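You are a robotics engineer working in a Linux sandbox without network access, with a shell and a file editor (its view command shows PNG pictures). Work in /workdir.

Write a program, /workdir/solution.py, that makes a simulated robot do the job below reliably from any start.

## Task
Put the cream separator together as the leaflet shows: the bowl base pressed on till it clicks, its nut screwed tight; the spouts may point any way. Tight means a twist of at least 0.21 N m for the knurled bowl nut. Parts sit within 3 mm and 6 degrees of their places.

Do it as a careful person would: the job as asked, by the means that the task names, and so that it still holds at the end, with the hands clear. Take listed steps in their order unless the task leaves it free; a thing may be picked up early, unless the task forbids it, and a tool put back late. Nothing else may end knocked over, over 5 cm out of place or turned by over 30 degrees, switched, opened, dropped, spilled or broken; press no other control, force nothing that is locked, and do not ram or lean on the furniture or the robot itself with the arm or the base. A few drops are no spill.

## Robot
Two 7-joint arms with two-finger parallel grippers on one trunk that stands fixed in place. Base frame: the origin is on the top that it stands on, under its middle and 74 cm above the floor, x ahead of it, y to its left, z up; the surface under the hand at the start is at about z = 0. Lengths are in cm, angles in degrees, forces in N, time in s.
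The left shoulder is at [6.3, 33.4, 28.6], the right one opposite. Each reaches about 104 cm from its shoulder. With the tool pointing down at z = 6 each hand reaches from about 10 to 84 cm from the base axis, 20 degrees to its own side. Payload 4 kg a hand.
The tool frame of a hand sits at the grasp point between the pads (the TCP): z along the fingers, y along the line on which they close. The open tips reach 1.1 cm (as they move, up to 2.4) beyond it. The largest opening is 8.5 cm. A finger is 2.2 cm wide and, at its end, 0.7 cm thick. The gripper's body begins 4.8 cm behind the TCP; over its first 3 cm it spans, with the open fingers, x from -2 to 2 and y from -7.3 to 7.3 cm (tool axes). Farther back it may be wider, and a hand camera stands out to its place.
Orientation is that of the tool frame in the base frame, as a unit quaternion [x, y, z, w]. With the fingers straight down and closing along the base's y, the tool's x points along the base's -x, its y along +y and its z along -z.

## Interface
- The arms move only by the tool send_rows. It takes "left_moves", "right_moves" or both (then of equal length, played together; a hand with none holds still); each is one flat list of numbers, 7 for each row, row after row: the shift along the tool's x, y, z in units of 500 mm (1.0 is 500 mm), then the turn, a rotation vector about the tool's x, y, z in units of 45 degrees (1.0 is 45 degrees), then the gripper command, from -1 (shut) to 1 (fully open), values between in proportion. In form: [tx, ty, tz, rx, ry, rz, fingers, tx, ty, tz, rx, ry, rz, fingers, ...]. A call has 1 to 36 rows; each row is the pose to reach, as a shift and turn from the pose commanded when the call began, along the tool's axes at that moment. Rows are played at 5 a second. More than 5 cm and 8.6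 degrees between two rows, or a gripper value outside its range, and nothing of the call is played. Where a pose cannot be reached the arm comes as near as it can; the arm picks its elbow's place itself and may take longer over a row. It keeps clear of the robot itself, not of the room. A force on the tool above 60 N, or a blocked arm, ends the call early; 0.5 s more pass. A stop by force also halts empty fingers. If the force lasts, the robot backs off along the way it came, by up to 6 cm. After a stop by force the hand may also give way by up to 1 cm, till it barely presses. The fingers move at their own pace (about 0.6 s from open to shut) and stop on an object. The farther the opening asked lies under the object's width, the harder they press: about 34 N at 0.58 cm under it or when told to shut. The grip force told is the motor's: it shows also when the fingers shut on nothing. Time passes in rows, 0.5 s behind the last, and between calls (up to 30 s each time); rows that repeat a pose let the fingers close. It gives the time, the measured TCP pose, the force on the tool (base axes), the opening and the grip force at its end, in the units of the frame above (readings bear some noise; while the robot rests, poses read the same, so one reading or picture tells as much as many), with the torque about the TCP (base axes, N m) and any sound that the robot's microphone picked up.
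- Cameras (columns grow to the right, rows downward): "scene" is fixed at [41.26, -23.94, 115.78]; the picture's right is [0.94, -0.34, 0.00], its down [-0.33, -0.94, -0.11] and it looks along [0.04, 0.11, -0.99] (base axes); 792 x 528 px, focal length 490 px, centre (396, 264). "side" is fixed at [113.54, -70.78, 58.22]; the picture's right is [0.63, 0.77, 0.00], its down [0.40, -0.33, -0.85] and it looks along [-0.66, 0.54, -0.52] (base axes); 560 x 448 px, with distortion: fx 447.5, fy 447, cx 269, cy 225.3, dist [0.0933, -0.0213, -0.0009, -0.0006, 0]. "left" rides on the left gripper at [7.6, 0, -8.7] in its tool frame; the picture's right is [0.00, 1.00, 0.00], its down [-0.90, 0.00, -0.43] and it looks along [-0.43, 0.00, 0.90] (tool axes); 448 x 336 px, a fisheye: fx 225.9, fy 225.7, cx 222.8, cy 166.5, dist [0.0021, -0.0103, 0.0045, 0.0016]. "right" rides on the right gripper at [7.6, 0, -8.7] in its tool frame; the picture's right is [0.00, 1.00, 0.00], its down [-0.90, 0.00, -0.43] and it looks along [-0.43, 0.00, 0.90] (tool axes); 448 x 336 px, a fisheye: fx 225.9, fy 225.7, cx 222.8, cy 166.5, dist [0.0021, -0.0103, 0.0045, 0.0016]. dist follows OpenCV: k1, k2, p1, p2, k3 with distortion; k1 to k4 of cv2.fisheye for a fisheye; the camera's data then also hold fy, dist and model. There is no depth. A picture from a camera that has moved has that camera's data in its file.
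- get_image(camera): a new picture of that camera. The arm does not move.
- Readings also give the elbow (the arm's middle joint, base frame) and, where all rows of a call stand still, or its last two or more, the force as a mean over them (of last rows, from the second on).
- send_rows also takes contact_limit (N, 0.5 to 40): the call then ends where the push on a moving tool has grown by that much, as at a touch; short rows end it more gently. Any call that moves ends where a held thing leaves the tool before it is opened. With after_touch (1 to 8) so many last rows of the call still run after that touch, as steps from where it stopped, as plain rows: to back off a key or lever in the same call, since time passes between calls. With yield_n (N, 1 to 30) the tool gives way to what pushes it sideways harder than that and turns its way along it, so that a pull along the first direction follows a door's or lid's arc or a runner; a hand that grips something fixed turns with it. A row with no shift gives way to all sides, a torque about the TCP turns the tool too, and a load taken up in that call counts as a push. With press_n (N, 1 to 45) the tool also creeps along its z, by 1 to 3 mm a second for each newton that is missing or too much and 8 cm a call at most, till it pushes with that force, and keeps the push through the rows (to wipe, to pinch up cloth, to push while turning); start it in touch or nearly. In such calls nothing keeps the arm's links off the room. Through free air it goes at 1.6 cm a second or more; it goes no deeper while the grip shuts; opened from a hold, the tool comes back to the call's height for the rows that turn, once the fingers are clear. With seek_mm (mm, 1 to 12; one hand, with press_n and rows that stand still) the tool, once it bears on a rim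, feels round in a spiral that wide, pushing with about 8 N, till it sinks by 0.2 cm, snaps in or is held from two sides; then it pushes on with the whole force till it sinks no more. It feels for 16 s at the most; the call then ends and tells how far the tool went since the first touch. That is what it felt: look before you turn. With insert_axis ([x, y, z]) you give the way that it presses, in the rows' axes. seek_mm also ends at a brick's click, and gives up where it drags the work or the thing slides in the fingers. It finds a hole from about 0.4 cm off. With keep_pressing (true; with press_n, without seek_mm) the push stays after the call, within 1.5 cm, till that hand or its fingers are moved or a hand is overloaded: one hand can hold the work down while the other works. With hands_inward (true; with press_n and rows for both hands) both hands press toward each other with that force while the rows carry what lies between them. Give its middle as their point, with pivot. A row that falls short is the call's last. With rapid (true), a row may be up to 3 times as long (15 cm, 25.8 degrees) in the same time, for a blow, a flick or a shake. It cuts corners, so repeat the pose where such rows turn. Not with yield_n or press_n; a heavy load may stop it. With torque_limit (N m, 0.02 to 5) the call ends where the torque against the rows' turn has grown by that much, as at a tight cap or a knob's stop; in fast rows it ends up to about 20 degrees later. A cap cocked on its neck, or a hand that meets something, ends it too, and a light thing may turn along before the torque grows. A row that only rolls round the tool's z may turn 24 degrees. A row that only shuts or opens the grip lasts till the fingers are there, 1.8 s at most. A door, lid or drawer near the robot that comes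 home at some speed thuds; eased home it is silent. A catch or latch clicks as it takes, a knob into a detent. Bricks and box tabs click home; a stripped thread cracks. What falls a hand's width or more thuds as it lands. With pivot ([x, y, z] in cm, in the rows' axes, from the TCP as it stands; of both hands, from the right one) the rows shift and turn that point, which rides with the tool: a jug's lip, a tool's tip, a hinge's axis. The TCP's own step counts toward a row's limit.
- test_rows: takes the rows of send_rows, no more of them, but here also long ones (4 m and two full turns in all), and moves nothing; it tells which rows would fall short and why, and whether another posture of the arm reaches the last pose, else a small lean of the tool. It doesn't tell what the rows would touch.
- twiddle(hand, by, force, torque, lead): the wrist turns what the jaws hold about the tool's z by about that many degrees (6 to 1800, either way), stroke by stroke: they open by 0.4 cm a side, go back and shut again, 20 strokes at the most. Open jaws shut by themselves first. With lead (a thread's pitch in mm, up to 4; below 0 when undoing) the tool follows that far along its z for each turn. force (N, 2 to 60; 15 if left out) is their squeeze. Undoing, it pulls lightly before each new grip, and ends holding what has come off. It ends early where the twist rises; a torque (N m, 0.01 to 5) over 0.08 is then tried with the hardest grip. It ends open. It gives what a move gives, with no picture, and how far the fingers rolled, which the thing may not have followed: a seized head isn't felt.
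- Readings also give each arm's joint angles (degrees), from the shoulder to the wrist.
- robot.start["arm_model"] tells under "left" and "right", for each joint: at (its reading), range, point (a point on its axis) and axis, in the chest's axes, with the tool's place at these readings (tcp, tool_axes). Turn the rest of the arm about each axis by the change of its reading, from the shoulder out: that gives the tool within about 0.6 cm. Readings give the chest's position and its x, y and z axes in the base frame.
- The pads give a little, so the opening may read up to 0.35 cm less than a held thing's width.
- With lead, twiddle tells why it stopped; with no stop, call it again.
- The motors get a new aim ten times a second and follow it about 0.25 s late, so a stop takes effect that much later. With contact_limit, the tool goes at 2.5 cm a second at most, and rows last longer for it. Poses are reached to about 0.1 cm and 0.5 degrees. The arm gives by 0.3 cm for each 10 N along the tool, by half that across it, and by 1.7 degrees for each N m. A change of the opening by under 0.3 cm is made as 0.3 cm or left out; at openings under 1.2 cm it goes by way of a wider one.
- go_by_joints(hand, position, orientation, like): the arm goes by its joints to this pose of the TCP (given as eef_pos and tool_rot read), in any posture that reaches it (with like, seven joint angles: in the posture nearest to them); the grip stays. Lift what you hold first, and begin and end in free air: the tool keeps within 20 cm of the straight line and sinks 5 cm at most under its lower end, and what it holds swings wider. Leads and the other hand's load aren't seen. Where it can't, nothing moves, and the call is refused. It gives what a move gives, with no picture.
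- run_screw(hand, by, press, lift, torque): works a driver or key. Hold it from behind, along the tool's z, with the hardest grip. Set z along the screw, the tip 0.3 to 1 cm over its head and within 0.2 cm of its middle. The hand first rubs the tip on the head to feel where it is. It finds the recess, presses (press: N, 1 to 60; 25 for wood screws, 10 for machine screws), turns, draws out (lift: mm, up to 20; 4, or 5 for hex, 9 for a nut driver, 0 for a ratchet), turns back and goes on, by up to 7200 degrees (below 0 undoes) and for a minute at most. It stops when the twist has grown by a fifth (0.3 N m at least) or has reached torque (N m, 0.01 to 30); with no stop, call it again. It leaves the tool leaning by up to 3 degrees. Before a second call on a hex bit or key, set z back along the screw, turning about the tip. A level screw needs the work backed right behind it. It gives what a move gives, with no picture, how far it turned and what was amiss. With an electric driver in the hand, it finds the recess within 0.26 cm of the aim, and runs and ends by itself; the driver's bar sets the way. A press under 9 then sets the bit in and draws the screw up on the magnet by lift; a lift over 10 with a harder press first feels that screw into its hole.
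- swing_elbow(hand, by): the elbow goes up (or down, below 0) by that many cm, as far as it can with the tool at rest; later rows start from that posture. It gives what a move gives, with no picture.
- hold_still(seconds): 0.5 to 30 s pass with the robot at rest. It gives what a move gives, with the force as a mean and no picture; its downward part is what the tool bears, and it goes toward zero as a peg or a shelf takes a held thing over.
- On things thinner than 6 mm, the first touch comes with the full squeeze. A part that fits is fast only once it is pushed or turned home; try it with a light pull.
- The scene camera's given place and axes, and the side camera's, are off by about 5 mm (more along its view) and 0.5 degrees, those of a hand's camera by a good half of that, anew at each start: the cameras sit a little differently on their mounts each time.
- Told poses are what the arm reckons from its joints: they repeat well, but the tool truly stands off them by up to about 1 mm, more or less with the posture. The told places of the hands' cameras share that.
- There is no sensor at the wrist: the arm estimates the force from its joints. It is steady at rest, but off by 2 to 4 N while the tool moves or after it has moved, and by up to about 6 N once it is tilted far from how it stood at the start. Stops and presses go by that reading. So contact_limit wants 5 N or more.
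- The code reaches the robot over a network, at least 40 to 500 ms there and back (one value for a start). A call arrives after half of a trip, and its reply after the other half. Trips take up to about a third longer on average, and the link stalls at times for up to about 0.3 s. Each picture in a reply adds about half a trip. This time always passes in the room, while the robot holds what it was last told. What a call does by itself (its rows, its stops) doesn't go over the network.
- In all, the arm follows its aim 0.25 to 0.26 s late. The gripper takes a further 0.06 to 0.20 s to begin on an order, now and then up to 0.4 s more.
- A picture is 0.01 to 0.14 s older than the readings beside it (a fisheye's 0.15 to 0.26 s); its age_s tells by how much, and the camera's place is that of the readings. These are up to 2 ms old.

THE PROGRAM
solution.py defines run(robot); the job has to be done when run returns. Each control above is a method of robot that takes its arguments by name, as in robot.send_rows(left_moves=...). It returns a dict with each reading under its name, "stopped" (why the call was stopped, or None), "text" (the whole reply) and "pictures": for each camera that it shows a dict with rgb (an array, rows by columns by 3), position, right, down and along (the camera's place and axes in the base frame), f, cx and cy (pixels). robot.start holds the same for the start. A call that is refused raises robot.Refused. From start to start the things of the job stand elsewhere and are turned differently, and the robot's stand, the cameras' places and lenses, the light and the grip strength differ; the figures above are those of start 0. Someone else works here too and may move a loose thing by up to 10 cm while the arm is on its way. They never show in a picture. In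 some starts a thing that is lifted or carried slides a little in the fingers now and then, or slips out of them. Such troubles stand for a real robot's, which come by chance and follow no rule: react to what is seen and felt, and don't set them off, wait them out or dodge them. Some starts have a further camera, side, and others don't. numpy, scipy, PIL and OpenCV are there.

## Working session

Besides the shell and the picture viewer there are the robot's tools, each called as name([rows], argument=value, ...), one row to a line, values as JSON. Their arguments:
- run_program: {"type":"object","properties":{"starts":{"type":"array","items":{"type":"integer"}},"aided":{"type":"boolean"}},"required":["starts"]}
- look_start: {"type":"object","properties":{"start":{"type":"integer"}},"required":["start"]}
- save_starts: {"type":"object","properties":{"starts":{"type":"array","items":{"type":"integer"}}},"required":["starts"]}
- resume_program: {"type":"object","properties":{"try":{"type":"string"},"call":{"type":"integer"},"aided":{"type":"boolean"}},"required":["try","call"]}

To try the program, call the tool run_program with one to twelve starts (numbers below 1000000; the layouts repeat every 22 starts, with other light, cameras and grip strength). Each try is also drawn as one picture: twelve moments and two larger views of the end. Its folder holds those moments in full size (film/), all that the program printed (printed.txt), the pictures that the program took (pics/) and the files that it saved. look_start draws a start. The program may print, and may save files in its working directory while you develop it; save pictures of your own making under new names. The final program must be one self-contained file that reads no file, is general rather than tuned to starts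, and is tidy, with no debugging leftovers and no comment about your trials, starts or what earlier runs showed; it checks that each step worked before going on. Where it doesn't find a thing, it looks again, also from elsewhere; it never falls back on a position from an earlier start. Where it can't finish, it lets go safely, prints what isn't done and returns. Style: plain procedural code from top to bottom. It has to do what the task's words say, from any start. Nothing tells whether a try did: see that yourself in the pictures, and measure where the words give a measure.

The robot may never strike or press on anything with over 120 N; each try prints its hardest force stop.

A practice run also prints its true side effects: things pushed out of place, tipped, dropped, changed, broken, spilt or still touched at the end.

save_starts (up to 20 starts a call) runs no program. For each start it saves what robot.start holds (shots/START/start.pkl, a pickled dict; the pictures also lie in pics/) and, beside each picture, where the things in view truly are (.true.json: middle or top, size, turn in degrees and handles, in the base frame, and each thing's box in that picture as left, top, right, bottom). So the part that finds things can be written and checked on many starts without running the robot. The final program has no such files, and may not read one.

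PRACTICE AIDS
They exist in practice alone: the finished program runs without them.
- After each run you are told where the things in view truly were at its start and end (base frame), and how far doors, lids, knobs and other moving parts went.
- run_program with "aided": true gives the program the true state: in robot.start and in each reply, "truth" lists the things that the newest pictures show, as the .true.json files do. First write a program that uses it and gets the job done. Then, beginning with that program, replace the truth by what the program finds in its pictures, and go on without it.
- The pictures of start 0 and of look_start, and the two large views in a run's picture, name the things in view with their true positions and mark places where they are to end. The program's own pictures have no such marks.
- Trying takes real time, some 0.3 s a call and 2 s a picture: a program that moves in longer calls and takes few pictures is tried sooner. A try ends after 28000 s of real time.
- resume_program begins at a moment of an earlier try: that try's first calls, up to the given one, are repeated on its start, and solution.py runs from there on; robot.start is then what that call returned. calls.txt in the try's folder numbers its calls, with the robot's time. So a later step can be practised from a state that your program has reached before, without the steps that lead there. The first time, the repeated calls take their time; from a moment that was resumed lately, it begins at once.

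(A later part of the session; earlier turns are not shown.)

```bash
cd /workdir; cat dev/p5_job.py; cat dev/instr.py
```

```text
# ------------------------------------------------------------------ taking parts
# A hold is a part's pose in the tool's frame.

def hold_of(pose, part):
    axes = tool_axes(pose)
    return (part[0] - pose[:3]) @ axes, part[1] @ axes


def part_at(pose, hold):
    axes = tool_axes(pose)
    return pose[:3] + axes @ hold[0], axes @ hold[1]


def stance_for(hold, foot, yaw):
    """The stance that stands the held part upright with its foot here."""
    x, y, z = -hold[1]
    pose = stance(foot, yaw, -np.degrees(np.arctan2(x, np.hypot(y, z))), np.degrees(np.arctan2(y, z)))
    pose[:3] -= tool_axes(pose) @ hold[0]
    return pose


def backed(pose, by):
    return pose - np.r_[tool_axes(pose)[:, 2] * by, 0, 0, 0]


def grasp_stance(grip, part, yaw, lean, side):
    """Where the hand takes a part, closing across its axis; side tells which wall of a wide one."""
    foot, axis = part
    _, across, along = axis @ tool_axes(stance(foot, yaw, lean))
    roll = -np.degrees(np.arctan(across / np.copysign(max(abs(along), .01), along)))
    pose = stance(foot + grip["grip"] * axis, yaw, lean, roll)
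    axes = tool_axes(pose)
    depth = max(grip["depth"] - 1.1 * abs(np.sin(np.radians(lean))), min(grip["depth"], .45))
    pose[:3] += axes[:, 2] * (depth - fingertip(grip["width"])) - axes[:, 1] * side * grip.get("wall", 0)
    return pose


def opening_for(grip):
    return min(grip["width"] + (1.2 if grip["width"] > 5 else 1.6), FULL_OPENING)


def holding(job, hand):
    width = job["grip"][hand]["width"]
    return job["opening"][hand] == 0 and .55 * width < gap_of(job, hand) < width + .7


def placing_reach(job, hand, hold, turn):
    """The reach to spare when this hand brings the held part over the separator, turned so far."""
    above = job["centre"][hand] + (stack_top(job) + 1.5) * UP
    return reach_margin(job, hand, stance_for(hold, above, outward(job, hand, above) + turn))


def rate_grasp(job, thing, solids, hand, yaw, lean, side):
    """A plan to take the part this way, with a score, or None if that won't do."""
    kind, part = thing["kind"], thing["pose"]
    slant = angle_between(part[1], -tool_axes(grasp_stance(PARTS[kind], part, yaw, lean, side))[:, 2])
    passing = slant > 85 and kind in PASSING_GRIPS and len(job["centre"]) == 2
    grip = PASSING_GRIPS[kind] if passing else PARTS[kind]
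    grasp = grasp_stance(grip, part, yaw, lean, side)
    if abs(grasp[5]) > 20 or (slant > (6 if kind == "nut" else 36) and not passing):
        return None
    reach = min(reach_margin(job, hand, pose) for pose in (grasp, backed(grasp, 8), raised(grasp, 8)))
    if not passing:
        hold = hold_of(grasp, part)
        reach = min(reach, max(placing_reach(job, hand, hold, turn) for turn in (0, 70, -70)))
    if reach < 0:
        return None
    cloud = hand_points(grasp, opening_for(grip))
    room = min(clearance(cloud + shift, solids) for shift in (0, -4 * tool_axes(grasp)[:, 2], 4 * UP, 9 * UP))
    awkward = max(np.hypot(lean, 1.5 * grasp[5]), .5 * (180 - slant) * (slant > 125) if passing else slant)
    score = (3 * min(room, 1.5) + .3 * min(reach, 3) - .12 * awkward + .5 * (hand == job["hand"])
             - abs(yaw - outward(job, hand, grasp)) / 120)
    return dict(score=score, hand=hand, grip=grip, passing=passing, way=(yaw, lean, side))


def plan_grasp(job, thing):
    """The best way to take this part, or None."""
    foot, axis = thing["pose"]
    solids = [solid for solid in obstacles(job, thing) + solids_of(thing)[1:] if apart(solid[1][0], foot) < 40]
    slanted, plans = abs(axis[2]) < .99, []
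    for hand in job["centre"]:
        ahead = outward(job, hand, foot)
        turns = ((bearing(axis) - ahead) * slanted + np.arange(0, 360, 15) + 180) % 360 - 180
        for lean in (0, 8, -8, 14, -14, 20, -20, 26, -26, 32, -32):
            rated = [rate_grasp(job, thing, solids, hand, ahead + turn, lean, side)
                     for turn in turns if abs(turn) < (125 if slanted else 91)
                     for side in ((1, -1) if "wall" in PARTS[thing["kind"]] else (0,))]
            plans += [plan for plan in rated if plan]
            if any(plan and plan["score"] > 4.5 for plan in rated):
                break
    return max(plans, key=lambda plan: plan["score"], default=None)


def stance_over(thing, plan, height):
    """The planned grasp, drawn back till the TCP is this far over the part."""
    grasp = grasp_stance(plan["grip"], thing["pose"], *plan["way"])
    top = surface_points(thing["kind"], thing["pose"])[:, 2].max()
    return backed(grasp, (top + height - grasp[2]) / -tool_axes(grasp)[2, 2])


def line_up(job, thing):
    """Bring a hand just over the part, following it if it is moved. Gives the plan, or None."""
    kind = thing["kind"]
    for height in (7, 3.2, 3.2, 3.2, 3.2):
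        plan = plan_grasp(job, thing)
        if plan is None:
            return None
        hand, before = plan["hand"], thing["pose"][0]
        log('plan', kind, hand, np.array(plan['way']), 'passing' * plan['passing'], round(plan['score'], 1))
        take_turn(job, hand)
        job["opening"][hand] = opening_for(plan["grip"])
        travel(job, hand, stance_over(thing, plan, height))
        view = take_view(job, hand)
        if thing.get("fallen"):
            others = [solid for solid in known_solids(job, thing) if apart(solid[1][0], before) < 14]
            thing["pose"] = fit_pose([view] + thing["views"], kind, thing["pose"], ANY_WAY, others=others)
            log('fallen', thing['pose'], match_of([view], kind, thing["pose"], others))
            if match_of([view], kind, thing["pose"], others) < .35:
                return None
        elif not spot(job, view, thing, 11):
            return None
        check_neighbours(job, view, thing)
        if height < 4 and apart(before, thing["pose"][0]) < .8:
            return plan
    return None


def let_go(job, hand):
    """Open the fingers a little and draw them back out of the way."""
    grip = job["grip"][hand]
    set_opening(job, hand, 1.3 if "wall" in grip else opening_for(grip))
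    move(job, hand, raised(job["aim"][hand], 3), step=1.5)


def pick_up(job, thing):
    """Shut a hand on the part. Gives the plan and the hold, or None."""
    kind, plan = thing["kind"], line_up(job, thing)
    if plan is None:
        return None
    hand, grip = plan["hand"], plan["grip"]
    grasp, over = grasp_stance(grip, thing["pose"], *plan["way"]), stance_over(thing, plan, 3.2)
    job["grip"][hand] = grip
    move(job, hand, over)
    if not (feel_to(job, hand, backed(grasp, 1.3)) and feel_to(job, hand, grasp, step=.2)):
        log('touched', job["aim"][hand] - grasp)
        if np.linalg.norm((job["aim"][hand] - grasp)[:3]) > grip["depth"]:
            move(job, hand, over, step=1.5)
            return None
        # The tips rest on what the part lies on, and they reach farther as they shut.
        move(job, hand, backed(job["aim"][hand], fingertip(grip["width"]) - fingertip(opening_for(grip)) + .05))
    set_opening(job, hand, 0)
    view, now = take_view(job, hand), measured(job, hand)
    if thing.get("fallen"):
        pose = fit_pose([view], kind, thing["pose"], (.4, .6, .2, 4, 4, 0), tool_axes(now), grip["grip"])
    else:
        pose = fit_pose([view], kind, thing["pose"], LEVEL)
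    log('gripped', kind, thing['pose'][0], pose[0], pose[1], round(match_of([view], kind, pose), 2), 'gap', gap_of(job, hand))
    if holding(job, hand) and match_of([view], kind, pose) > .3:
        thing["pose"], thing["back"] = pose, now
        return plan, hold_of(now, pose)
    let_go(job, hand)
    return None


def check_hold(job, hand, kind, hold):
    """Look how the part lies in the fingers now, as it may have slid. Gives the hold."""
    view, now, grip = take_view(job, hand), measured(job, hand), job["grip"][hand]
    axes, expected, pivot = tool_axes(now), part_at(now, hold), grip["grip"]
    freedom = (1, .2, 1, 3 if "wall" in grip else 1, 8, 0)
    pose = fit_pose([view], kind, expected, freedom, axes, pivot)
    match = match_of([view], kind, pose)
    if match < .8:
        slack = slide_of(kind, grip)
        middle = moved(expected, np.array([0, 0, slack / 2 - .3, 0, 0, 0]), axes, pivot)
        spans = [(.9, .1), (0, 1), (slack / 2 + .4, .15), (0, 1), (21, 3), (0, 1)]
        other, other_match = search_pose([view], kind, middle, spans, freedom, axes, pivot)
        if other_match > match + .03:
            pose, match = other, other_match
    shift = (pose[0] + pivot * pose[1] - expected[0] - pivot * expected[1]) @ axes
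    log('hold', kind, hold, 'shift', shift, 'turn %.1f' % angle_between(pose[1], expected[1]), 'match %.2f' % match)
    if match < .5 or ((np.abs(shift) < (.25, .15, .45)).all() and angle_between(pose[1], expected[1]) < 3):
        return hold
    return hold_of(now, pose)


def slide_of(kind, grip):
    """How far the part can slide down in the fingers before it leaves them."""
    return float(np.clip(size_of(kind)[1] - grip["grip"] + grip["depth"], 1, 3.6)) if grip["width"] < 5 else 1.2


def carry(job, hand, thing, hold, target):
    """Lift the held part and bring it to the target. Tells if it got there."""
    start, kind = job["aim"][hand], thing["kind"]
    solids = solids_of({**thing, "pose": part_at(start, hold)})
    load = (np.vstack([surface_points(*solid, 1.5) for solid in solids]) - start[:3]) @ tool_axes(start)
    load = np.vstack([load, load + (0, 0, min(slide_of(kind, job["grip"][hand]), 2))])
    for _ in range(3):
        stopped = move(job, hand, raised(job["aim"][hand], 2.5), step=1) or travel(job, hand, target, load, thing)
        if not stopped or not holding(job, hand):
            break
    if "pipe" in thing:
        thing["pipe"] += job["aim"][hand][3] - start[3]
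    thing["pose"] = part_at(measured(job, hand), hold)
    return not stopped and holding(job, hand)


def facing(axis, held, spin, way):
    """Tool axes, the fingers level to the left (way 1) or right, that lay the held axis along axis."""
    axes = tool_axes(stance(MEETING_POINT, 0, spin, 90 * way))
    return axes @ turn_by(unit(np.cross(held, axis @ axes)) * angle_between(held, axis @ axes))


def hand_over(job, giver, thing, hold):
    """Pass the part to the other hand, which takes it from its top. Gives that hand's hold, or None."""
    kind, taker, way = thing["kind"], other_hand(giver), 1 if giver == "right" else -1
    grip, axis = PARTS[kind], np.array([0.0, way, 0.0])
    spin = max((45, -45, 135, -135), key=lambda spin: np.sum(
        facing(axis, hold[1], spin, way) * [[.3, 0, 1], [0, 0, 0], [.1, 0, -1]]))
    axes = facing(axis, hold[1], spin, way)
    offer = stance_of(MEETING_POINT - axes @ (hold[0] + grip["grip"] * hold[1]), axes, 0)
    if not carry(job, giver, thing, hold, stance(offer[:3] - 8 * axis, offer[3])):
        return None
    unwind(job, taker)
    if move(job, giver, offer, rest=1):
        return None
    hold = check_hold(job, giver, kind, hold)
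    thing["pose"] = foot, axis = part_at(measured(job, giver), hold)

    holds = [hold_of(grasp_stance(grip, (foot, UP), 0, lean, 0), (foot, UP)) for lean in (0, 8, -8, 14, 20, 26)]
    taken = max(holds, key=lambda held: min(placing_reach(job, taker, held, 0), 2))
    axes = facing(axis, taken[1], -45 if spin in (45, -135) else 45, -way)
    grasp = stance_of(foot - axes @ taken[0], axes, 0)
    log('hand over', spin, offer, grasp, taken)
    job["hand"], job["grip"][taker], job["opening"][taker] = taker, grip, opening_for(grip)
    if not move(job, taker, backed(grasp, 14), backed(grasp, 5)) and feel_to(job, taker, grasp):
        set_opening(job, taker, 0)
    leaving = giver if holding(job, taker) else taker
    set_opening(job, leaving, opening_for(job["grip"][leaving]))
    move(job, leaving, backed(job["aim"][leaving], 3), step=1)
    move(job, leaving, backed(job["aim"][leaving], 9))
    park(job, leaving)
    job["hand"] = hand = other_hand(leaving)
    hold = hold_of(measured(job, hand), thing["pose"])
    move(job, hand, stance(job["aim"][hand][:3], job["aim"][hand][3]))
    if hand == giver or not holding(job, hand):
        return None
    place = thing["back"][:3] * (1, 1, 0)
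    thing["back"] = stance_for(hold, place, outward(job, hand, place))
    return check_hold(job, hand, kind, hold)


# ------------------------------------------------------------------ fitting parts

def seat_of(job, kind):
    return PARTS[kind]["seat"] + DISC_PITCH * sum(thing["kind"] == kind for thing in job["stack"])


def plan_placing(job, hand, thing, hold):
    """The hand's bearing at the separator: outward, unless the reach or a pipe wants another."""
    centre = job["centre"][hand]
    ahead = outward(job, hand, centre)
    later = [other["pose"][0] for other in job["loose"] if other is not thing]

    def score(turn):
        room = 15
        if "pipe" in thing:
            end = centre + 11 * heading(thing["pipe"] + ahead + turn - job["aim"][hand][3])
            room = min([apart(end, foot) for foot in later] + [room])
        return room + 5 * min(placing_reach(job, hand, hold, turn), 1) - abs(turn) / 40

    return ahead + max(range(-120, 121, 10), key=score)


def push_down(job, hand, force, rows, **options):
    down = -UP @ tool_axes(job["aim"][hand])
    return move(job, hand, rest=rows, press_n=force, insert_axis=down.tolist(), **options)


def set_down(job, hand, kind, hold, yaw):
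    """Lower the held part onto its seat, feeling for the way in if it catches. Tells if it is down."""
    seat, entry = seat_of(job, kind), PARTS[kind]["entry"]
    # A disc is let go a little over the others, where the fingers still have room.
    rest = {"base": seat + .2, "disc": max(seat + .85, 10.6), "nut": entry}.get(kind, seat)
    lowest = rest if kind == "disc" else rest - 1
    for attempt in range(3):
        hold = check_hold(job, hand, kind, hold)
        foot = part_at(measured(job, hand), hold)[0][2]
        if attempt and foot < rest + .4:
            return True
        level = stack_top(job) + .8 if attempt == 0 else foot + .5
        if attempt:
            move(job, hand, raised(job["aim"][hand], .5), step=.5)
        over = stance_for(hold, job["centre"][hand] + level * UP, yaw)
        feel_to(job, hand, over)
        offset = over[2] - level
        for seeking in (False, True) if attempt else (False,):
            if seeking:
                push_down(job, hand, 8, 10, seek_mm=4)
            for z, step in ((entry + .3, .5), (entry - .8, .15), (rest + .8, .5), (lowest, .15)):
                z = offset + max(z, lowest)
                if z < job["aim"][hand][2] and not lower(job, hand, z, step):
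                    break
            foot = part_at(measured(job, hand), hold)[0][2]
            log('down', kind, attempt, seeking, part_at(measured(job, hand), hold), 'rest', rest)
            if foot < rest + .4 or not holding(job, hand):
                return True
    return False


def press_home(job, hand):
    """Press the base on till it clicks."""
    for force in (30, 38, 45):
        if not job["clicked"]:
            push_down(job, hand, force, 15)
    return job["clicked"]


def twiddle(job, hand, by):
    stopped = note(job, job["robot"].twiddle(hand=hand, by=by, force=15, torque=.3, lead=2 * np.sign(by).item()))
    job["aim"][hand], job["opening"][hand] = measured(job, hand), gap_of(job, hand)
    return stopped


def tighten(job, hand):
    """Screw the nut down. Tells if it ran down the thread and is tight; if it binds, undo it."""
    top = job["aim"][hand][2]
    for _ in range(5):
        stopped = twiddle(job, hand, 1800)
        if stopped:
            break
    log('tighten', stopped, top - job["aim"][hand][2])
    if not stopped or "torque" not in stopped:
        return False
    if top - job["aim"][hand][2] > .8:
        return True
    for _ in range(3):
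        if job["aim"][hand][2] > top + .1 or twiddle(job, hand, -360):
            break
    return False


def seated(job, views, kind):
    """Whether these pictures show the part at its place on the separator."""
    seat = job["centre"][job["hand"]] + seat_of(job, kind) * UP
    below = [solid for thing in job["stack"] for solid in solids_of(thing)]
    spans = [(0, 1), (0, 1), (1.5, .15), (0, 1), (0, 1), (0, 1)]
    pose, match = search_pose(views, kind, (seat, UP), spans, (.1, .1, 1, 1.5, 1.5, 0), others=below)
    log('seated', kind, len(views), pose[0] - seat, 'tilt %.1f' % angle_between(pose[1], UP), 'match %.2f' % match)
    return match > .45 and abs(pose[0][2] - seat[2]) < .55 and apart(pose[0], seat) < .4 and pose[1][2] > .995


def put_back(job, hand, thing, hold):
    """Set the held part down where it was taken from and let go."""
    if carry(job, hand, thing, hold, raised(thing["back"], 4)):
        lower(job, hand, thing["back"][2] - 1, step=.3)
    let_go(job, hand)


def put_on(job, thing, hold):
    """Carry the held part to the separator and fit it. Tells if it is in its place."""
    hand, kind = job["hand"], thing["kind"]
    centre, yaw = job["centre"][hand], plan_placing(job, hand, thing, hold)
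    hover = stance_for(hold, centre + (stack_top(job) + 1 + slide_of(kind, job["grip"][hand])) * UP, yaw)
    job["clicked"] = False
    down = carry(job, hand, thing, hold, hover) and set_down(job, hand, kind, hold, yaw)
    if holding(job, hand) and not down:
        put_back(job, hand, thing, hold)
    if apart(thing["pose"][0], centre) > 6:
        return False
    fast = holding(job, hand) and (press_home(job, hand) if kind == "base" else kind == "nut" and tighten(job, hand))
    let_go(job, hand)
    thing["pose"] = centre + seat_of(job, kind) * UP, UP
    top = max(stack_top(job), thing["pose"][0][2] + size_of(kind)[1])
    move(job, hand, at_height(job["aim"][hand], max(top + 3.5, job["aim"][hand][2])), step=2, rest=1)
    if kind in ("base", "nut"):
        return fast
    return (seated(job, [take_view(job, hand)], kind)
            or seated(job, look_over(job, centre, top + 8, [hand]), kind))


def try_fitting(job, thing):
    """Take the part, turn it over if need be, and put it on. Tells if it is in its place."""
    taken = pick_up(job, thing)
    if taken is None:
        return False
    plan, hold = taken
    passed = hand_over(job, plan["hand"], thing, hold) if plan["passing"] else hold
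    if passed is None and holding(job, plan["hand"]):
        put_back(job, plan["hand"], thing, hold)
    return passed is not None and put_on(job, thing, passed)


def fit_part(job, kind):
    """Put the next part of this kind in its place, trying again after a mishap. Tells if it is done."""
    mine = [thing for thing in job["loose"] if thing["kind"] == kind]
    if not mine:
        job["loose"].append({"kind": kind, "pose": (housing_of(job), UP)})
    thing = min(mine, key=lambda thing: apart(thing["pose"][0], housing_of(job)), default=job["loose"][-1])
    for attempt in range(8):
        log('== fit', kind, attempt)
        if (attempt or not mine) and not find_again(job, thing):
            break
        if try_fitting(job, thing):
            job["loose"] = [other for other in job["loose"] if other is not thing]
            job["stack"].append(thing)
            return True
    return False


def run(robot):
    job = dict(robot=robot, reading=robot.start, arms=robot.start["arm_model"], aim={}, hand="right",
               opening={hand: FULL_OPENING for hand in HANDS}, grip={}, clicked=False,
               balance={}, mount={}, centre={}, stack=[], loose=[], pegs=[], ends=[])
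    job["aim"] = {hand: measured(job, hand) for hand in HANDS}
    left = list(ORDER)
    if get_bearings(job):
        while left and fit_part(job, left[0]):
            left.pop(0)
    for hand in (job["hand"], other_hand(job["hand"])):
        park(job, hand)
    print("Not done, still to be fitted: " + ", ".join(left) if left else "The separator is put together.")


import pickle, time, copy
np.set_printoptions(suppress=True, precision=2, linewidth=400)
LOG = open("log.txt", "a")
def log(*a): print(*a, file=LOG, flush=True)
DEV = dict(n=0, tag='cal')
_note = note
def note(job, r):
    DEV['n']+=1
    s=_note(job, r)
    h=DEV.get('mover') or job['hand']
    extra=[l for l in r['text'].split('\n') if not l.startswith(('left_','right_','time_s','chest','left joints','right joints','truth'))]
    extra=[e.replace("the force on the tool changed by as much as was asked; the commanded pose now lies on the row's line, as far along as the tool got",'touch') for e in extra]
    log('  #%d t=%.1f %s'%(DEV['n'],r['time_s'],h[0]), measured(job,h),'F',r[h+'_force'],'T',r[h+'_wrist_torque'],'gap',r[h+'_finger_gap'],r[h+'_gripper_force'],'J',np.round(r[h+'_joint angles']).astype(int),extra or '')
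    return s
_move = move
def move(job, hand, *a, **k):
    DEV['mover']=hand
    s=_move(job, hand, *a, **k)
    if s=='fell short': log('  SHORT', hand, a[-1] if a else '')
    return s
def slim(things): return [{k:v for k,v in t.items() if k!='views'} for t in things]
def take_view(job, camera):
    r = job["robot"].get_image(camera=camera); DEV['n']+=1
    v = view_from(job, camera, r["pictures"][camera]); DEV['truth']=r.get('truth')
    pickle.dump(dict(pic=r['pictures'][camera],tool=v['tool'],gap=gap_of(job,camera) if camera in HANDS else None,balance=job['balance'][camera],mount=job['mount'].get(camera,np.zeros(6)),truth=r.get('truth'),stack=slim(job['stack']),loose=slim(job['loose']),centre=job['centre'],pegs=job['pegs']),open('v%03d_%s_%s.pkl'%(DEV['n'],camera,DEV['tag'].replace(' ','')),'wb'))
    if r.get('truth') and camera in HANDS and v['tool'] is not None and job['opening'][camera]<.1:
        t,R=v['tool']
        near=min(r['truth'],key=lambda x:np.linalg.norm(np.array(x['centre'])-t))
        log('   true in tool',near['name'],(np.array(near['centre'])-t)@R,'tilt',near['tilt'],near['centre'])
    return v
_fit_part = fit_part
def fit_part(job, kind):
    DEV['tag']=kind; DEV['job']=job
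    return _fit_part(job, kind)
_run = run
def run(robot):
    try: _run(robot)
    except Exception:
        import traceback; log(traceback.format_exc()); print('CRASH')
    job = DEV.get('job')
    if job:
        DEV['tag']='end'; take_view(job,'scene')
        log('END', [t['kind'] for t in job['stack']][-1], len(job['stack'])-1, 'cpu %.0f' % time.process_time())
```

```bash
cd /workdir; cat dev/devlib.py; cat tmp/lg.sh; cat tmp/mont.py; cat tmp/truth.py; ls runs | tail -20; nproc; free -g
```

```text
import sys,pickle,glob,os,time
sys.path.insert(0,'/workdir/tmp')
_src=''.join(open('/workdir/dev/'+f).read() for f in sorted(os.listdir('/workdir/dev')) if f[0]=='p' and f[1].isdigit() and f.endswith('.py'))
exec(compile(_src,'parts','exec'))
from mont import mont
np.set_printoptions(suppress=True, precision=2, linewidth=220)
def load(f,mount=None):
    d=pickle.load(open(f,'rb'))
    v=make_view(d['pic'],d['balance'],d['mount'] if mount is None else mount,d['tool'],d['gap'])
    v['d']=d
    return v
def draw(v,things,k=3,crop=None,others=()):
    im=cv2.resize(v['d']['pic']['rgb'][...,::-1],None,fx=k,fy=k,interpolation=cv2.INTER_CUBIC)
    cols=[(0,255,0),(255,0,255),(0,255,255),(255,255,0)]
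    for n,(kind,pose) in enumerate(things):
        pts,_=visible_edges(v,kind,pose,others)
        if len(pts)==0: continue
        for p in project(v,pose[0]+pts@frame_of(pose[1]).T):
            cv2.circle(im,(int((p[0]+.5)*k*4-2),int((p[1]+.5)*k*4-2)),4,cols[n%4],-1,cv2.LINE_AA,2)
    if crop is not None:
        c=((project(v,crop[0])+.5)*k).astype(int); r=int(crop[1]*k)
        im=np.pad(im,((r,r),(r,r),(0,0)))[max(c[1],0):c[1]+2*r,max(c[0],0):c[0]+2*r]
    return im

NAMES={'distributor':'bowl distributor','disc':'bowl disc','necked disc':'necked disc','hood':'bowl hood','skim spout':'skim milk spout','cream spout':'cream spout','float chamber':'float chamber','float':'milk float','tank':'milk tank','tap plug':'tap plug'}
KINDS={k.replace(' ',''):k for k in PARTS}
def true_entry(d,kind,near):
    ts=[t for t in (d['truth'] or []) if t['name']==NAMES.get(kind)]
    return min(ts,key=lambda t:np.linalg.norm(np.array(t['centre'])-near),default=None)
#!/bin/sh
# compact log view
grep -v "^TEST\|^{'" | sed "s/array//g; s/ T \[[^]]*\]//; s/  */ /g; s/stopped in row \([0-9]*\) ([a-z]* hand): /row\1 /; s/; the commanded pose is now the measured one//" | cut -c1-${1:-190}
import sys,pickle,cv2,numpy as np,glob
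def mont(ims,cols,k=1):
    ims=[cv2.resize(i,None,fx=k,fy=k,interpolation=cv2.INTER_CUBIC) if k!=1 else i for i in ims]
    h=max(i.shape[0] for i in ims); w=max(i.shape[1] for i in ims)
    ims=[np.pad(i,((0,h-i.shape[0]),(0,w-i.shape[1]),(0,0))) for i in ims]
    while len(ims)%cols: ims.append(np.zeros_like(ims[0]))
    return np.vstack([np.hstack(ims[i:i+cols]) for i in range(0,len(ims),cols)])
if __name__=='__main__':
    out,cols,k=sys.argv[1],int(sys.argv[2]),float(sys.argv[3])
    ims=[]
    for f in sys.argv[4:]:
        if f.endswith('.pkl'): im=pickle.load(open(f,'rb'))['pic']['rgb'][...,::-1].copy()
        else: im=cv2.imread(f)
        cv2.putText(im,f.split('/')[-1][:-4],(4,14),0,.45,(0,255,255),1)
        ims.append(im)
    cv2.imwrite(out,mont(ims,cols,k))
import json,pickle
import numpy as np
def truth(s):
    T={}
    for c in ['scene','side','left','right']:
        try: j=json.load(open(f'/workdir/shots/{s}/pics/000_{c}.true.json'))
        except Exception as e: continue
        for t in j['things']:
            key=(t['name'],tuple(t.get('centre',t.get('top',[0]))))
            T[key]=t
    return list(T.values())
def start(s): return pickle.load(open(f'/workdir/shots/{s}/start.pkl','rb'))
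009_start3
010_start3
011_start3
012_start0
012_start2
012_start4
013_start1
013_start11
013_start12
013_start15
013_start2
013_start5
014_start10
014_start13
014_start21
014_start25
014_start4
014_start6
014_start7
014_start9
2
               total        used        free      shared  buff/cache   available
Mem:               3           0           3           0           0           3
Swap:              0           0           0
```

run_program(starts=[6,7], aided=true)

```text
start 6: the program ran to its end; ended at 1530 s after 727 calls; force stops 0; side effects: none; picture: runs/015_start6/film.png
truly, at the start (base frame, cm): bowl distributor middle [30.2, -49.6, 3.0], turned 78.0 degrees; bowl disc middle [49.3, -62.7, 3.5], turned 90.0 degrees; bowl disc middle [49.3, -55.2, 3.5], turned 90.0 degrees; bowl disc middle [49.3, -47.7, 3.5], turned 90.0 degrees; bowl disc middle [49.3, -40.2, 3.5], turned 90.0 degrees; bowl disc middle [41.7, -62.7, 3.5], turned 90.0 degrees; bowl disc middle [41.7, -55.2, 3.5], turned 90.0 degrees; bowl disc middle [41.7, -47.7, 3.5], turned 90.0 degrees; necked disc middle [32.5, -59.2, 1.7], turned 99.0 degrees; bowl hood middle [29.3, -67.9, 3.9], turned 96.0 degrees; skim milk spout middle [48.9, -13.3, 3.7], turned -104.0 degrees; cream spout middle [47.9, 11.0, 2.4], turned -86.0 degrees; float chamber middle [22.9, -13.9, 1.7], turned 116.0 degrees; milk float middle [47.1, -30.6, 1.2], turned 82.0 degrees; milk tank middle [30.7, 12.0, 3.6], turned 91.0 degrees; tap plug middle [41.7, -40.2, 5.1], turned 90.0 degrees
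truly, at the end (base frame, cm): bowl distributor middle [36.0, -25.1, 10.7], turned 126.0 degrees; bowl disc middle [36.0, -25.1, 11.8], turned 143.0 degrees; bowl disc middle [36.0, -25.1, 10.8], turned 153.0 degrees; bowl disc middle [36.0, -25.1, 9.8], turned 152.0 degrees; bowl disc middle [36.0, -25.1, 8.8], turned 143.0 degrees; bowl disc middle [36.0, -25.1, 11.3], turned 149.0 degrees; bowl disc middle [36.0, -25.1, 10.3], turned 152.0 degrees; bowl disc middle [36.0, -25.1, 9.3], turned 143.0 degrees; necked disc middle [36.0, -25.1, 13.0], turned 173.0 degrees; bowl hood middle [36.0, -25.1, 11.6], turned 168.0 degrees; skim milk spout middle [33.7, -27.1, 9.3], turned -137.0 degrees; cream spout middle [34.2, -27.4, 14.8], turned -129.0 degrees; float chamber middle [36.1, -25.0, 18.3], turned 81.0 degrees; milk float middle [36.0, -25.1, 18.7], turned 93.0 degrees; milk tank middle [36.0, -25.0, 23.0], turned 38.0 degrees; tap plug middle [36.0, -25.0, 24.1], turned 117.0 degrees
The separator is put together.

start 7: the program ran to its end; ended at 1023 s after 449 calls; force stops 0; side effects: none; picture: runs/015_start7/film.png
truly, at the start (base frame, cm): bowl distributor middle [33.3, -53.2, 3.0], turned 93.0 degrees; bowl disc middle [54.3, -67.8, 3.5], turned 90.0 degrees; bowl disc middle [54.3, -60.3, 3.5], turned 90.0 degrees; bowl disc middle [54.3, -52.8, 3.5], turned 90.0 degrees; bowl disc middle [54.3, -45.3, 3.5], turned 90.0 degrees; bowl disc middle [46.7, -67.8, 3.5], turned 90.0 degrees; bowl disc middle [46.7, -60.3, 3.5], turned 90.0 degrees; bowl disc middle [46.7, -52.8, 3.5], turned 90.0 degrees; necked disc middle [33.2, -64.2, 1.7], turned 77.0 degrees; bowl hood middle [37.3, -73.6, 3.9], turned 111.0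 degrees; skim milk spout middle [54.5, -18.1, 3.7], turned -94.0 degrees; cream spout middle [53.4, 7.5, 2.4], turned -89.0 degrees; float chamber middle [34.5, -11.4, 1.7], turned 84.0 degrees; milk float middle [52.3, -36.2, 1.2], turned 70.0 degrees; milk tank middle [34.9, 8.0, 3.6], turned 112.0 degrees; tap plug middle [46.7, -45.3, 5.1], turned 90.0 degrees
truly, at the end (base frame, cm): bowl distributor middle [41.0, -30.1, 10.7], turned 137.0 degrees; bowl disc middle [41.0, -30.0, 11.8], turned 132.0 degrees; bowl disc middle [41.0, -30.1, 10.8], turned 155.0 degrees; bowl disc middle [41.0, -30.1, 9.8], turned 140.0 degrees; bowl disc middle [41.0, -30.1, 8.8], turned 54.0 degrees; bowl disc middle [41.0, -30.0, 11.3], turned 138.0 degrees; bowl disc middle [41.0, -30.1, 10.3], turned 137.0 degrees; bowl disc middle [41.0, -30.1, 9.3], turned 54.0 degrees; necked disc middle [41.0, -30.0, 13.0], turned 132.0 degrees; bowl hood middle [41.0, -30.0, 11.6], turned 169.0 degrees; skim milk spout middle [54.5, -18.1, 3.7], turned -94.0 degrees; cream spout middle [53.4, 7.5, 2.4], turned -89.0 degrees; float chamber middle [34.5, -11.4, 1.7], turned 84.0 degrees; milk float middle [52.3, -36.2, 1.2], turned 70.0 degrees; milk tank middle [34.9, 8.0, 3.6], turned 112.0 degrees; tap plug middle [46.7, -45.3, 5.1], turned 90.0 degrees
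Not done, still to be fitted: nut, skim spout, cream spout, float chamber, float, tank, tap plug
```

```bash
cd /workdir; grep -v "^  #" runs/015_start7/log.txt | tmp/lg.sh 260 | tail -70
```

```text
== fit disc 0
plan disc right [-39.87 0. 0. ] 5.9
spot disc [ 46.82 -67.75 2.62] [(([ 46.73, -67.88, 2.62]), 0.78)]
plan disc right [-40.03 0. 0. ] 5.9
spot disc [ 46.73 -67.88 2.62] [(([ 46.71, -67.89, 2.62]), 0.83)]
 true in tool bowl disc [-0.1 -0.02 0.11] tilt 1 [46.6, -67.8, 3.6]
gripped disc [ 46.71 -67.89 2.62] [ 46.7 -67.93 2.62] [0. 0. 1.] 0.86 gap 5.53
 true in tool bowl disc [-0.06 0.01 0.15] tilt 1 [40.9, -30.1, 19.7]
hold disc (([0.07, 0.01, 1.09]), ([-0., -0., -1.])) shift [-0.05 0.06 0.02] turn 0.7 match 0.89
down disc 0 False (([ 41. , -30.13, 11.28]), ([ 0., -0., 1.])) rest 11.299999999999999
seated disc 1 [ 0.04 -0.06 -0.12] tilt 0.5 match 0.78
== fit disc 0
plan disc right [-35.07 0. 0. ] 5.9
spot disc [ 54.39 -67.61 2.62] [(([ 54.35, -67.89, 2.62]), 0.74)]
plan disc right [-35.32 0. 0. ] 5.9
spot disc [ 54.35 -67.89 2.62] [(([ 54.33, -67.86, 2.62]), 0.82)]
 true in tool bowl disc [-0.1 0.02 0.17] tilt 0 [54.3, -67.8, 3.6]
gripped disc [ 54.33 -67.86 2.62] [ 54.33 -67.9 2.62] [0. 0. 1.] 0.85 gap 5.6
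 true in tool bowl disc [-0.13 -0.04 0.19] tilt 0 [41.0, -29.9, 19.8]
hold disc (([-0.02, 0.09, 1.15]), ([-0., 0., -1.])) shift [-0.06 0.02 -0.03] turn 0.5 match 0.90
down disc 0 False (([ 41.09, -30.08, 11.78]), ([-0., -0., 1.])) rest 11.799999999999999
seated disc 1 [ 0.07 -0.08 -0.03] tilt 0.6 match 0.77
== fit necked disc 0
plan necked disc right [-48.25 0. 0. ] 5.9
spot necked disc [ 33.34 -64.35 0. ] [(([ 33.22, -64.32, 0. ]), 0.79)]
plan necked disc right [-48.35 0. 0. ] 5.9
spot necked disc [ 33.22 -64.32 0. ] [(([ 33.21, -64.4 , 0. ]), 0.76)]
 true in tool necked disc [-0.16 0.04 2.6 ] tilt 0 [33.1, -64.3, 1.7]
gripped necked disc [ 33.21 -64.4 0. ] [ 33.16 -64.39 0. ] [0. 0. 1.] 0.72 gap 2.68
 true in tool necked disc [-0.16 0. 2.58] tilt 0 [41.0, -30.0, 20.8]
hold necked disc (([-0.05, 0.05, 4.3 ]), ([-0., 0., -1.])) shift [ 0.01 0.05 -0.04] turn 0.4 match 0.70
down necked disc 0 False (([ 41.07, -30.06, 11.29]), ([0., 0., 1.])) rest 11.35
seated necked disc 1 [ 0.06 -0.04 -0.05] tilt 0.6 match 0.73
== fit hood 0
plan hood right [-51.71 0. 0. ] 5.9
spot hood [ 37.43 -73.56 0. ] [(([ 37.32, -73.69, 0. ]), 0.75)]
plan hood right [-51.91 0. 0. ] 5.9
spot hood [ 37.32 -73.69 0. ] [(([ 37.31, -73.67, 0. ]), 0.84)]
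 true in tool bowl hood [-0.09 0.03 4.61] tilt 0 [37.2, -73.6, 3.9]
gripped hood [ 37.31 -73.67 0. ] [ 37.27 -73.72 0. ] [0. 0. 1.] 0.9 gap 3.6
 true in tool bowl hood [-0.1 -0.04 4.6 ] tilt 0 [41.0, -30.0, 23.1]
hold hood (([0.04, 0.06, 8.51]), ([ 0., -0., -1.])) shift [ 0.01 0.05 -0.04] turn 0.6 match 0.87
down hood 0 False (([ 41.11, -30.07, 7.71]), ([-0., -0., 1.])) rest 7.7
seated hood 1 [-0.01 0.02 -0.02] tilt 0.8 match 0.80
== fit nut 0
plan nut right [-2.49 0. 0. ] 5.9
spot nut [ 58.76 -35.8 0. ] [(([ 58.73, -35.98, 0. ]), 0.85)]
plan nut right [-2.68 0. 0. ] 5.9
spot nut [ 58.73 -35.98 0. ] [(([ 58.76, -35.96, 0. ]), 0.84)]
 true in tool milk float [-6.4 0.5 1.47] tilt 0 [52.3, -36.2, 1.2]
gripped nut [ 58.76 -35.96 0. ] [ 58.73 -36.11 0. ] [0. 0. 1.] 0.82 gap 2.75
 true in tool necked disc [0.03 0.02 8.3 ] tilt 1 [41.0, -30.0, 13.0]
hold nut (([0.03, 0.1 , 2.64]), ([-0., 0., -1.])) shift [ 0.04 0. -0.1 ] turn 3.9 match 0.72
down nut 0 False (([ 41.03, -30.14, 16.84]), ([0., 0., 1.])) rest 16.7
tighten the twist at the wrist rose to the torque asked for 0.75
== fit nut 1
likeliest nut [(([ 41.13, -30.13, 16.76]), ([-0.05, -0. , -1. ]), 0.74), (([ 44.18, -20.87, 17.36]), ([-0.01, -0.57, -0.82]), 0.47), (([ 37.87, -23.99, 11.17]), ([-0.8 , -0.01, 0.6 ]), 0.39)]
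== fit nut 2
likeliest nut [(([ 41.13, -30.16, 16.8 ]), ([-0.05, 0.03, -1. ]), 0.69), (([ 35.26, -22.12, 7.89]), ([-0.8 , -0.02, 0.6 ]), 0.47), (([ 37.82, -24.07, 11.26]), ([-0.76, -0.07, 0.64]), 0.4)]
== fit nut 3
likeliest nut [(([ 41.11, -30.14, 16.81]), ([-0.03, 0. , -1. ]), 0.78), (([ 34.84, -24.46, 6.13]), ([-0.85, -0.01, 0.53]), 0.41), (([ 37.64, -23.66, 9.77]), ([-0.34, -0.89, -0.3 ]), 0.39)]
== fit nut 4
likeliest nut [(([ 41.08, -30.09, 16.74]), ([-0.04, -0.03, -1. ]), 0.7), (([ 34.27, -24.93, 7.46]), ([ 0.82, 0.01, -0.57]), 0.42), (([ 37.68, -23.63, 9.76]), ([-0.33, -0.89, -0.3 ]), 0.39)]
== fit nut 5
likeliest nut [(([ 41.08, -30.04, 16.67]), ([-0.04, -0.01, -1. ]), 0.73), (([ 34.58, -24.73, 6.16]), ([ 0.87, -0.02, -0.5 ]), 0.42), (([ 36.94, -23.89, 10.6 ]), ([0.71, 0.7 , 0.02]), 0.39)]
== fit nut 6
likeliest nut [(([ 41.1 , -30.1 , 16.72]), ([-0.05, -0.01, -1. ]), 0.76), (([ 37.44, -23.6 , 10.54]), ([-0.81, -0.06, 0.58]), 0.4), (([ 34.78, -24.47, 5.85]), ([-0.7 , 0.01, 0.71]), 0.31)]
== fit nut 7
likeliest nut [(([ 41.06, -30.08, 16.71]), ([-0.05, 0.03, -1. ]), 0.73), (([ 36.39, -22.81, 9.19]), ([-0.81, -0.02, 0.59]), 0.44), (([ 37.31, -23.85, 10.37]), ([-0.8 , -0.06, 0.6 ]), 0.4)]
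END hood 11 cpu 168
```

View /workdir/runs/015_start7/film.png

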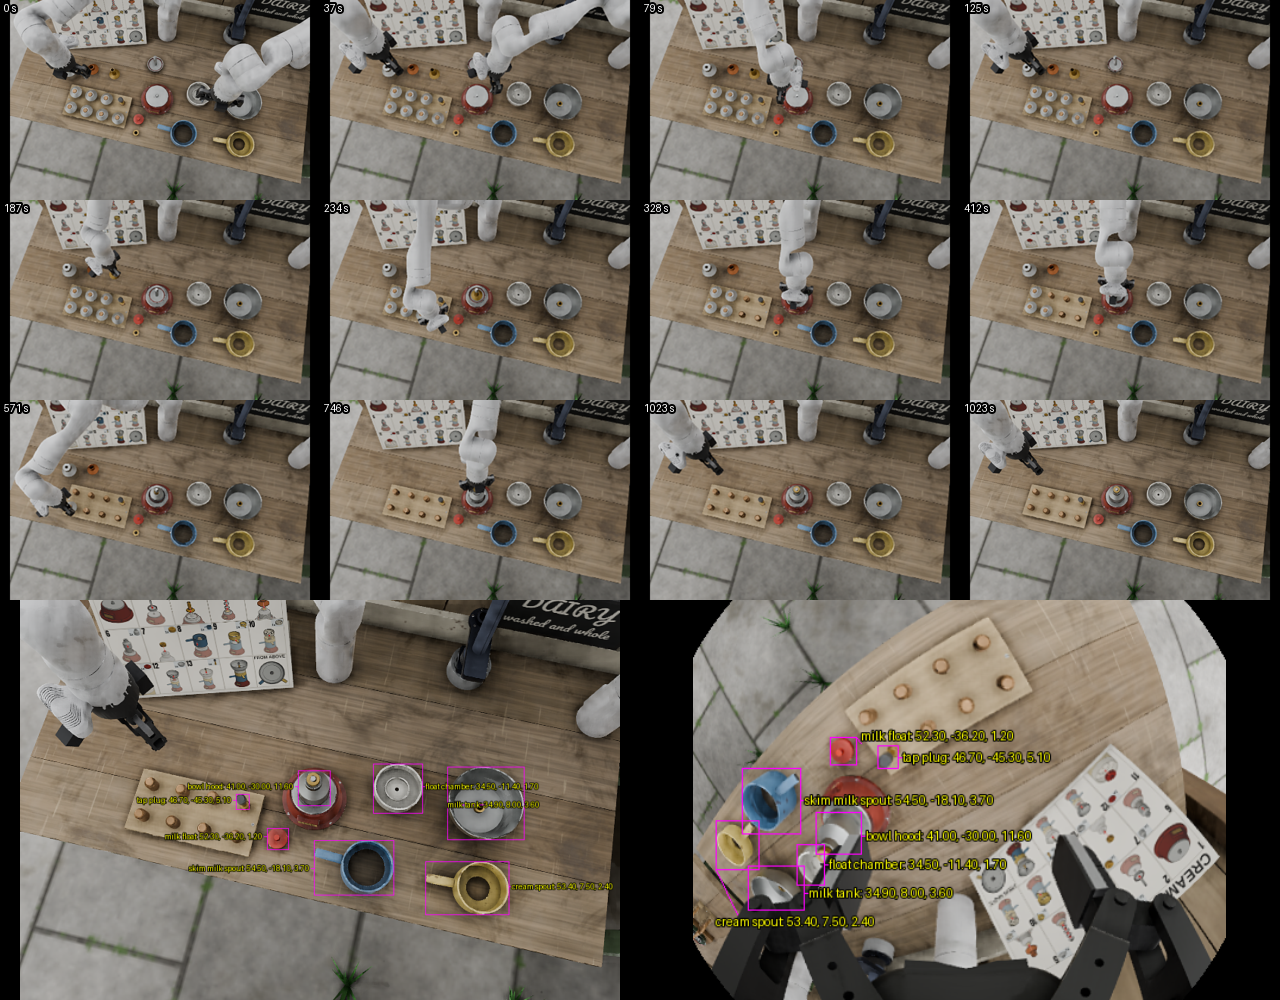

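```bash
cd /workdir; awk '/== fit nut 0/,/== fit nut 1/' runs/015_start7/log.txt | tmp/lg.sh 330; echo; awk '/== fit nut 0/,/== fit skim/' runs/015_start6/log.txt | tmp/lg.sh 330 | tail -22
```

```text
== fit nut 0
plan nut right [-2.49 0. 0. ] 5.9
 #381 t=666.9 r [ 58.78 -35.9 8.17 -2.64 0.11 0.12] F [0.4, 0.0, 1.0] gap 4.32 0.2 J [ -9 44 -10 87 8 50 -6] 
spot nut [ 58.76 -35.8 0. ] [(([ 58.73, -35.98, 0. ]), 0.85)]
plan nut right [-2.68 0. 0. ] 5.9
 #383 t=668.5 r [ 58.65 -36.06 4.31 -2.75 -0.23 -0.01] F [0.0, -1.5, -1.7] gap 4.32 0.0 J [-9 47 -9 88 9 46 -6] 
spot nut [ 58.73 -35.98 0. ] [(([ 58.76, -35.96, 0. ]), 0.84)]
 #385 t=669.5 r [ 58.75 -36.03 4.34 -2.75 -0.23 -0.01] F [-0.2, -0.4, -1.5] gap 4.32 0.1 J [-8 47 -9 88 9 46 -6] 
 #386 t=670.3 r [ 58.77 -36.02 3.92 -2.75 -0.23 -0.01] F [1.9, -0.4, -0.3] gap 4.32 0.0 J [-8 48 -9 88 9 45 -6] 
 #387 t=672.5 r [ 58.72 -36.02 2.64 -2.75 -0.23 -0.01] F [-0.2, -2.1, 0.9] gap 4.32 0.0 J [-8 49 -8 88 9 44 -6] 
 #388 t=673.8 r [ 58.72 -36.01 2.64 -2.75 -0.23 -0.01] F [-0.5, -1.7, 1.0] gap 2.75 45.1 J [-8 49 -8 88 9 44 -6] 
 true in tool milk float [-6.4 0.5 1.47] tilt 0 [52.3, -36.2, 1.2]
gripped nut [ 58.76 -35.96 0. ] [ 58.73 -36.11 0. ] [0. 0. 1.] 0.82 gap 2.75
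 #390 t=675.4 r [ 58.78 -36.06 5.1 -2.75 -0.23 -0.01] F [-0.6, -0.1, -5.4] gap 2.75 44.8 J [ -9 47 -10 88 10 47 -7] 
 #391 t=678.2 r [ 41. -29.95 21.3 5.39 -0.24 -0.22] F [0.7, -1.3, -0.9] gap 2.75 44.6 J [ -8 13 -16 111 5 57 -4] 
 true in tool necked disc [0.03 0.02 8.3 ] tilt 1 [41.0, -30.0, 13.0]
hold nut (([0.03, 0.1 , 2.64]), ([-0., 0., -1.])) shift [ 0.04 0. -0.1 ] turn 3.9 match 0.72
 #393 t=679.8 r [ 40.88 -29.96 20.02 5.52 3.54 -0.29] F [-0.2, -0.1, 0.2] gap 2.75 45.3 J [ -9 12 -16 116 5 49 -4] 
 #394 t=680.6 r [ 40.85 -30. 19.52 5.4 3.55 -0.28] F [-0.3, -0.8, -1.6] gap 2.75 44.3 J [ -9 12 -16 116 5 48 -5] 
 #395 t=682.1 r [ 40.84 -30.04 19.37 5.51 3.66 -0.18] F [0.5, -0.7, 1.1] gap 2.75 44.7 J [ -9 12 -16 116 5 48 -5] ['row5 touch']
 #396 t=683.6 r [ 40.84 -30.05 19.37 5.4 3.55 -0.17] F [0.7, -0.6, 1.1] gap 2.75 44.7 J [ -9 12 -16 116 5 48 -5] ['row4 touch']
down nut 0 False (([ 41.03, -30.14, 16.84]), ([0., 0., 1.])) rest 16.7
 #397 t=745.7 r [ 40.9 -30.01 18.82 -154.77 -2.8 2.15] F [0.0, 0.6, -1.4] gap 4.09 0.1 J [ 23 12 21 118 -5 47 -155] ['fingers rolled: 880.0', 'strokes: 6']
 #398 t=809.5 r [ 40.83 -29.96 18.65 -224.76 -2.77 -2.01] F [0.3, -0.7, -1.3] gap 3.89 0.0 J [ 66 42 96 119 -46 70 -175] ['fingers rolled: 790.0', 'strokes: 5']
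 #399 t=864.5 r [ 40.87 -30.01 18.62 -158.86 -3.06 1.74] F [-0.1, 0.4, -0.8] gap 3.89 0.0 J [ 65 33 88 119 -40 62 -118] ['fingers rolled: 525.0', 'strokes: 5', 'stopped: the twist at the wrist rose to the torque asked for']
tighten the twist at the wrist rose to the torque asked for 0.75
 #400 t=876.5 r [ 40.88 -30.01 18.62 -156.63 -3.11 1.93] F [-0.9, -0.7, -1.3] gap 3.89 0.1 J [ 65 33 87 119 -39 61 -116] ['fingers rolled: -1.0', 'strokes: 2', 'stopped: the twist at the wrist rose to the torque asked for']
 #401 t=877.7 r [ 40.88 -30.01 18.62 -156.63 -3.11 1.93] F [-0.9, -0.7, -1.2] gap 4.28 0.1 J [ 65 33 87 119 -39 61 -116] 
 #402 t=878.7 r [ 40.84 -30.05 21.67 -156.63 -3.11 1.93] F [1.0, -1.1, -3.3] gap 4.28 0.0 J [ 69 31 91 116 -35 65 -119] 
 #403 t=879.5 r [ 40.86 -30.06 21.64 -156.63 -3.11 1.93] F [1.0, -1.0, -3.1] gap 4.28 0.1 J [ 68 31 91 116 -35 65 -119] 
== fit nut 1

 #585 t=1118.7 r [ 55.81 -27.38 3.92 6.77 0.01 0.11] F [0.2, 0.0, 1.9] gap 4.28 0.0 J [-17 52 -40 93 42 50 -33] 
 #586 t=1121.1 r [ 55.87 -27.41 2.69 6.77 0.01 0.11] F [0.0, 1.3, 1.8] gap 4.28 0.1 J [-17 53 -39 94 42 49 -33] 
 #587 t=1122.6 r [ 55.84 -27.36 2.68 6.88 -0.14 -0.34] F [0.5, 1.3, 1.7] gap 2.75 39.5 J [-16 53 -39 94 42 49 -34] 
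 true in tool milk float [-9.06 2.16 1.51] tilt 0 [47.1, -30.6, 1.2]
gripped nut [ 55.81 -27.34 0. ] [ 55.81 -27.44 0. ] [0. 0. 1.] 0.84 gap 2.75
 #589 t=1124.7 r [ 55.81 -27.38 5.21 6.88 -0.14 -0.34] F [1.4, 1.5, 0.8] gap 2.75 40.3 J [-18 52 -42 93 41 52 -33] 
 #590 t=1127.9 r [ 36.03 -25. 21.28 15.87 -0.42 -0.52] F [0.8, 1.1, 0.5] gap 2.75 40.0 J [-38 18 -66 116 20 58 -22] 
 true in tool necked disc [0. 0.01 8.28] tilt 1 [36.0, -25.1, 13.0]
hold nut (([-0.03, 0.06, 2.68]), ([-0. , 0.01, -1. ])) shift [-0.02 0.01 -0.01] turn 2.6 match 0.71
 #592 t=1130.0 r [ 36.1 -25.02 20.12 15.98 -0.31 -0.54] F [0.8, 0.2, 1.2] gap 2.75 39.7 J [-36 19 -64 117 21 56 -23] 
 #593 t=1131.0 r [ 36.03 -25.02 19.64 15.87 -0.31 -0.54] F [0.6, 1.0, 1.2] gap 2.75 39.6 J [-36 20 -64 118 22 56 -24] 
 #594 t=1133.0 r [ 36.05 -24.96 19.36 15.87 -0.29 -0.42] F [0.4, 0.5, 2.2] gap 2.75 39.7 J [-35 20 -63 118 22 55 -24] ['row6 touch']
 #595 t=1134.7 r [ 36.05 -24.96 19.36 15.87 -0.29 -0.42] F [0.5, 0.5, 2.5] gap 2.75 40.1 J [-35 20 -63 118 22 55 -24] ['row4 touch']
down nut 0 False (([ 36.03, -25.05, 16.68]), ([0., 0., 1.])) rest 16.7
 #596 t=1196.8 r [ 36.01 -24.96 18.86 -133.84 0.24 -0.6 ] F [0.7, 0.4, 1.4] gap 4.12 0.0 J [ 20 10 6 120 -2 51 -146] ['fingers rolled: 870.0', 'strokes: 6']
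 #597 t=1268.8 r [ 35.95 -24.98 18.45 -144.25 0.11 -0.4 ] F [0.3, 0.5, 0.4] gap 4.07 0.0 J [ 26 10 13 121 -4 49 -155] ['fingers rolled: 910.0', 'strokes: 6']
 #598 t=1317.8 r [ 35.93 -25.01 18.23 14.37 -0.61 0.65] F [2.0, 0.6, 1.5] gap 3.89 0.1 J [ 7 11 -9 120 1 49 -2] ['fingers rolled: 373.0', 'strokes: 5', 'stopped: the twist at the wrist rose to the torque asked for']
tighten the twist at the wrist rose to the torque asked for 1.129999999999999
 #599 t=1319.2 r [ 35.93 -25.01 18.22 14.37 -0.61 0.65] F [2.0, 0.6, 1.4] gap 4.33 0.0 J [ 7 11 -9 120 1 49 -2] 
 #600 t=1320.4 r [ 35.96 -25. 21.26 14.37 -0.5 0.64] F [0.3, 0.9, 1.7] gap 4.28 0.0 J [ 6 8 -9 117 1 55 -1] 
 #601 t=1321.4 r [ 35.96 -24.99 21.24 14.37 -0.61 0.65] F [0.4, 1.0, 1.5] gap 4.28 0.1 J [ 6 8 -9 117 1 56 -1] 
== fit skim spout 0
```

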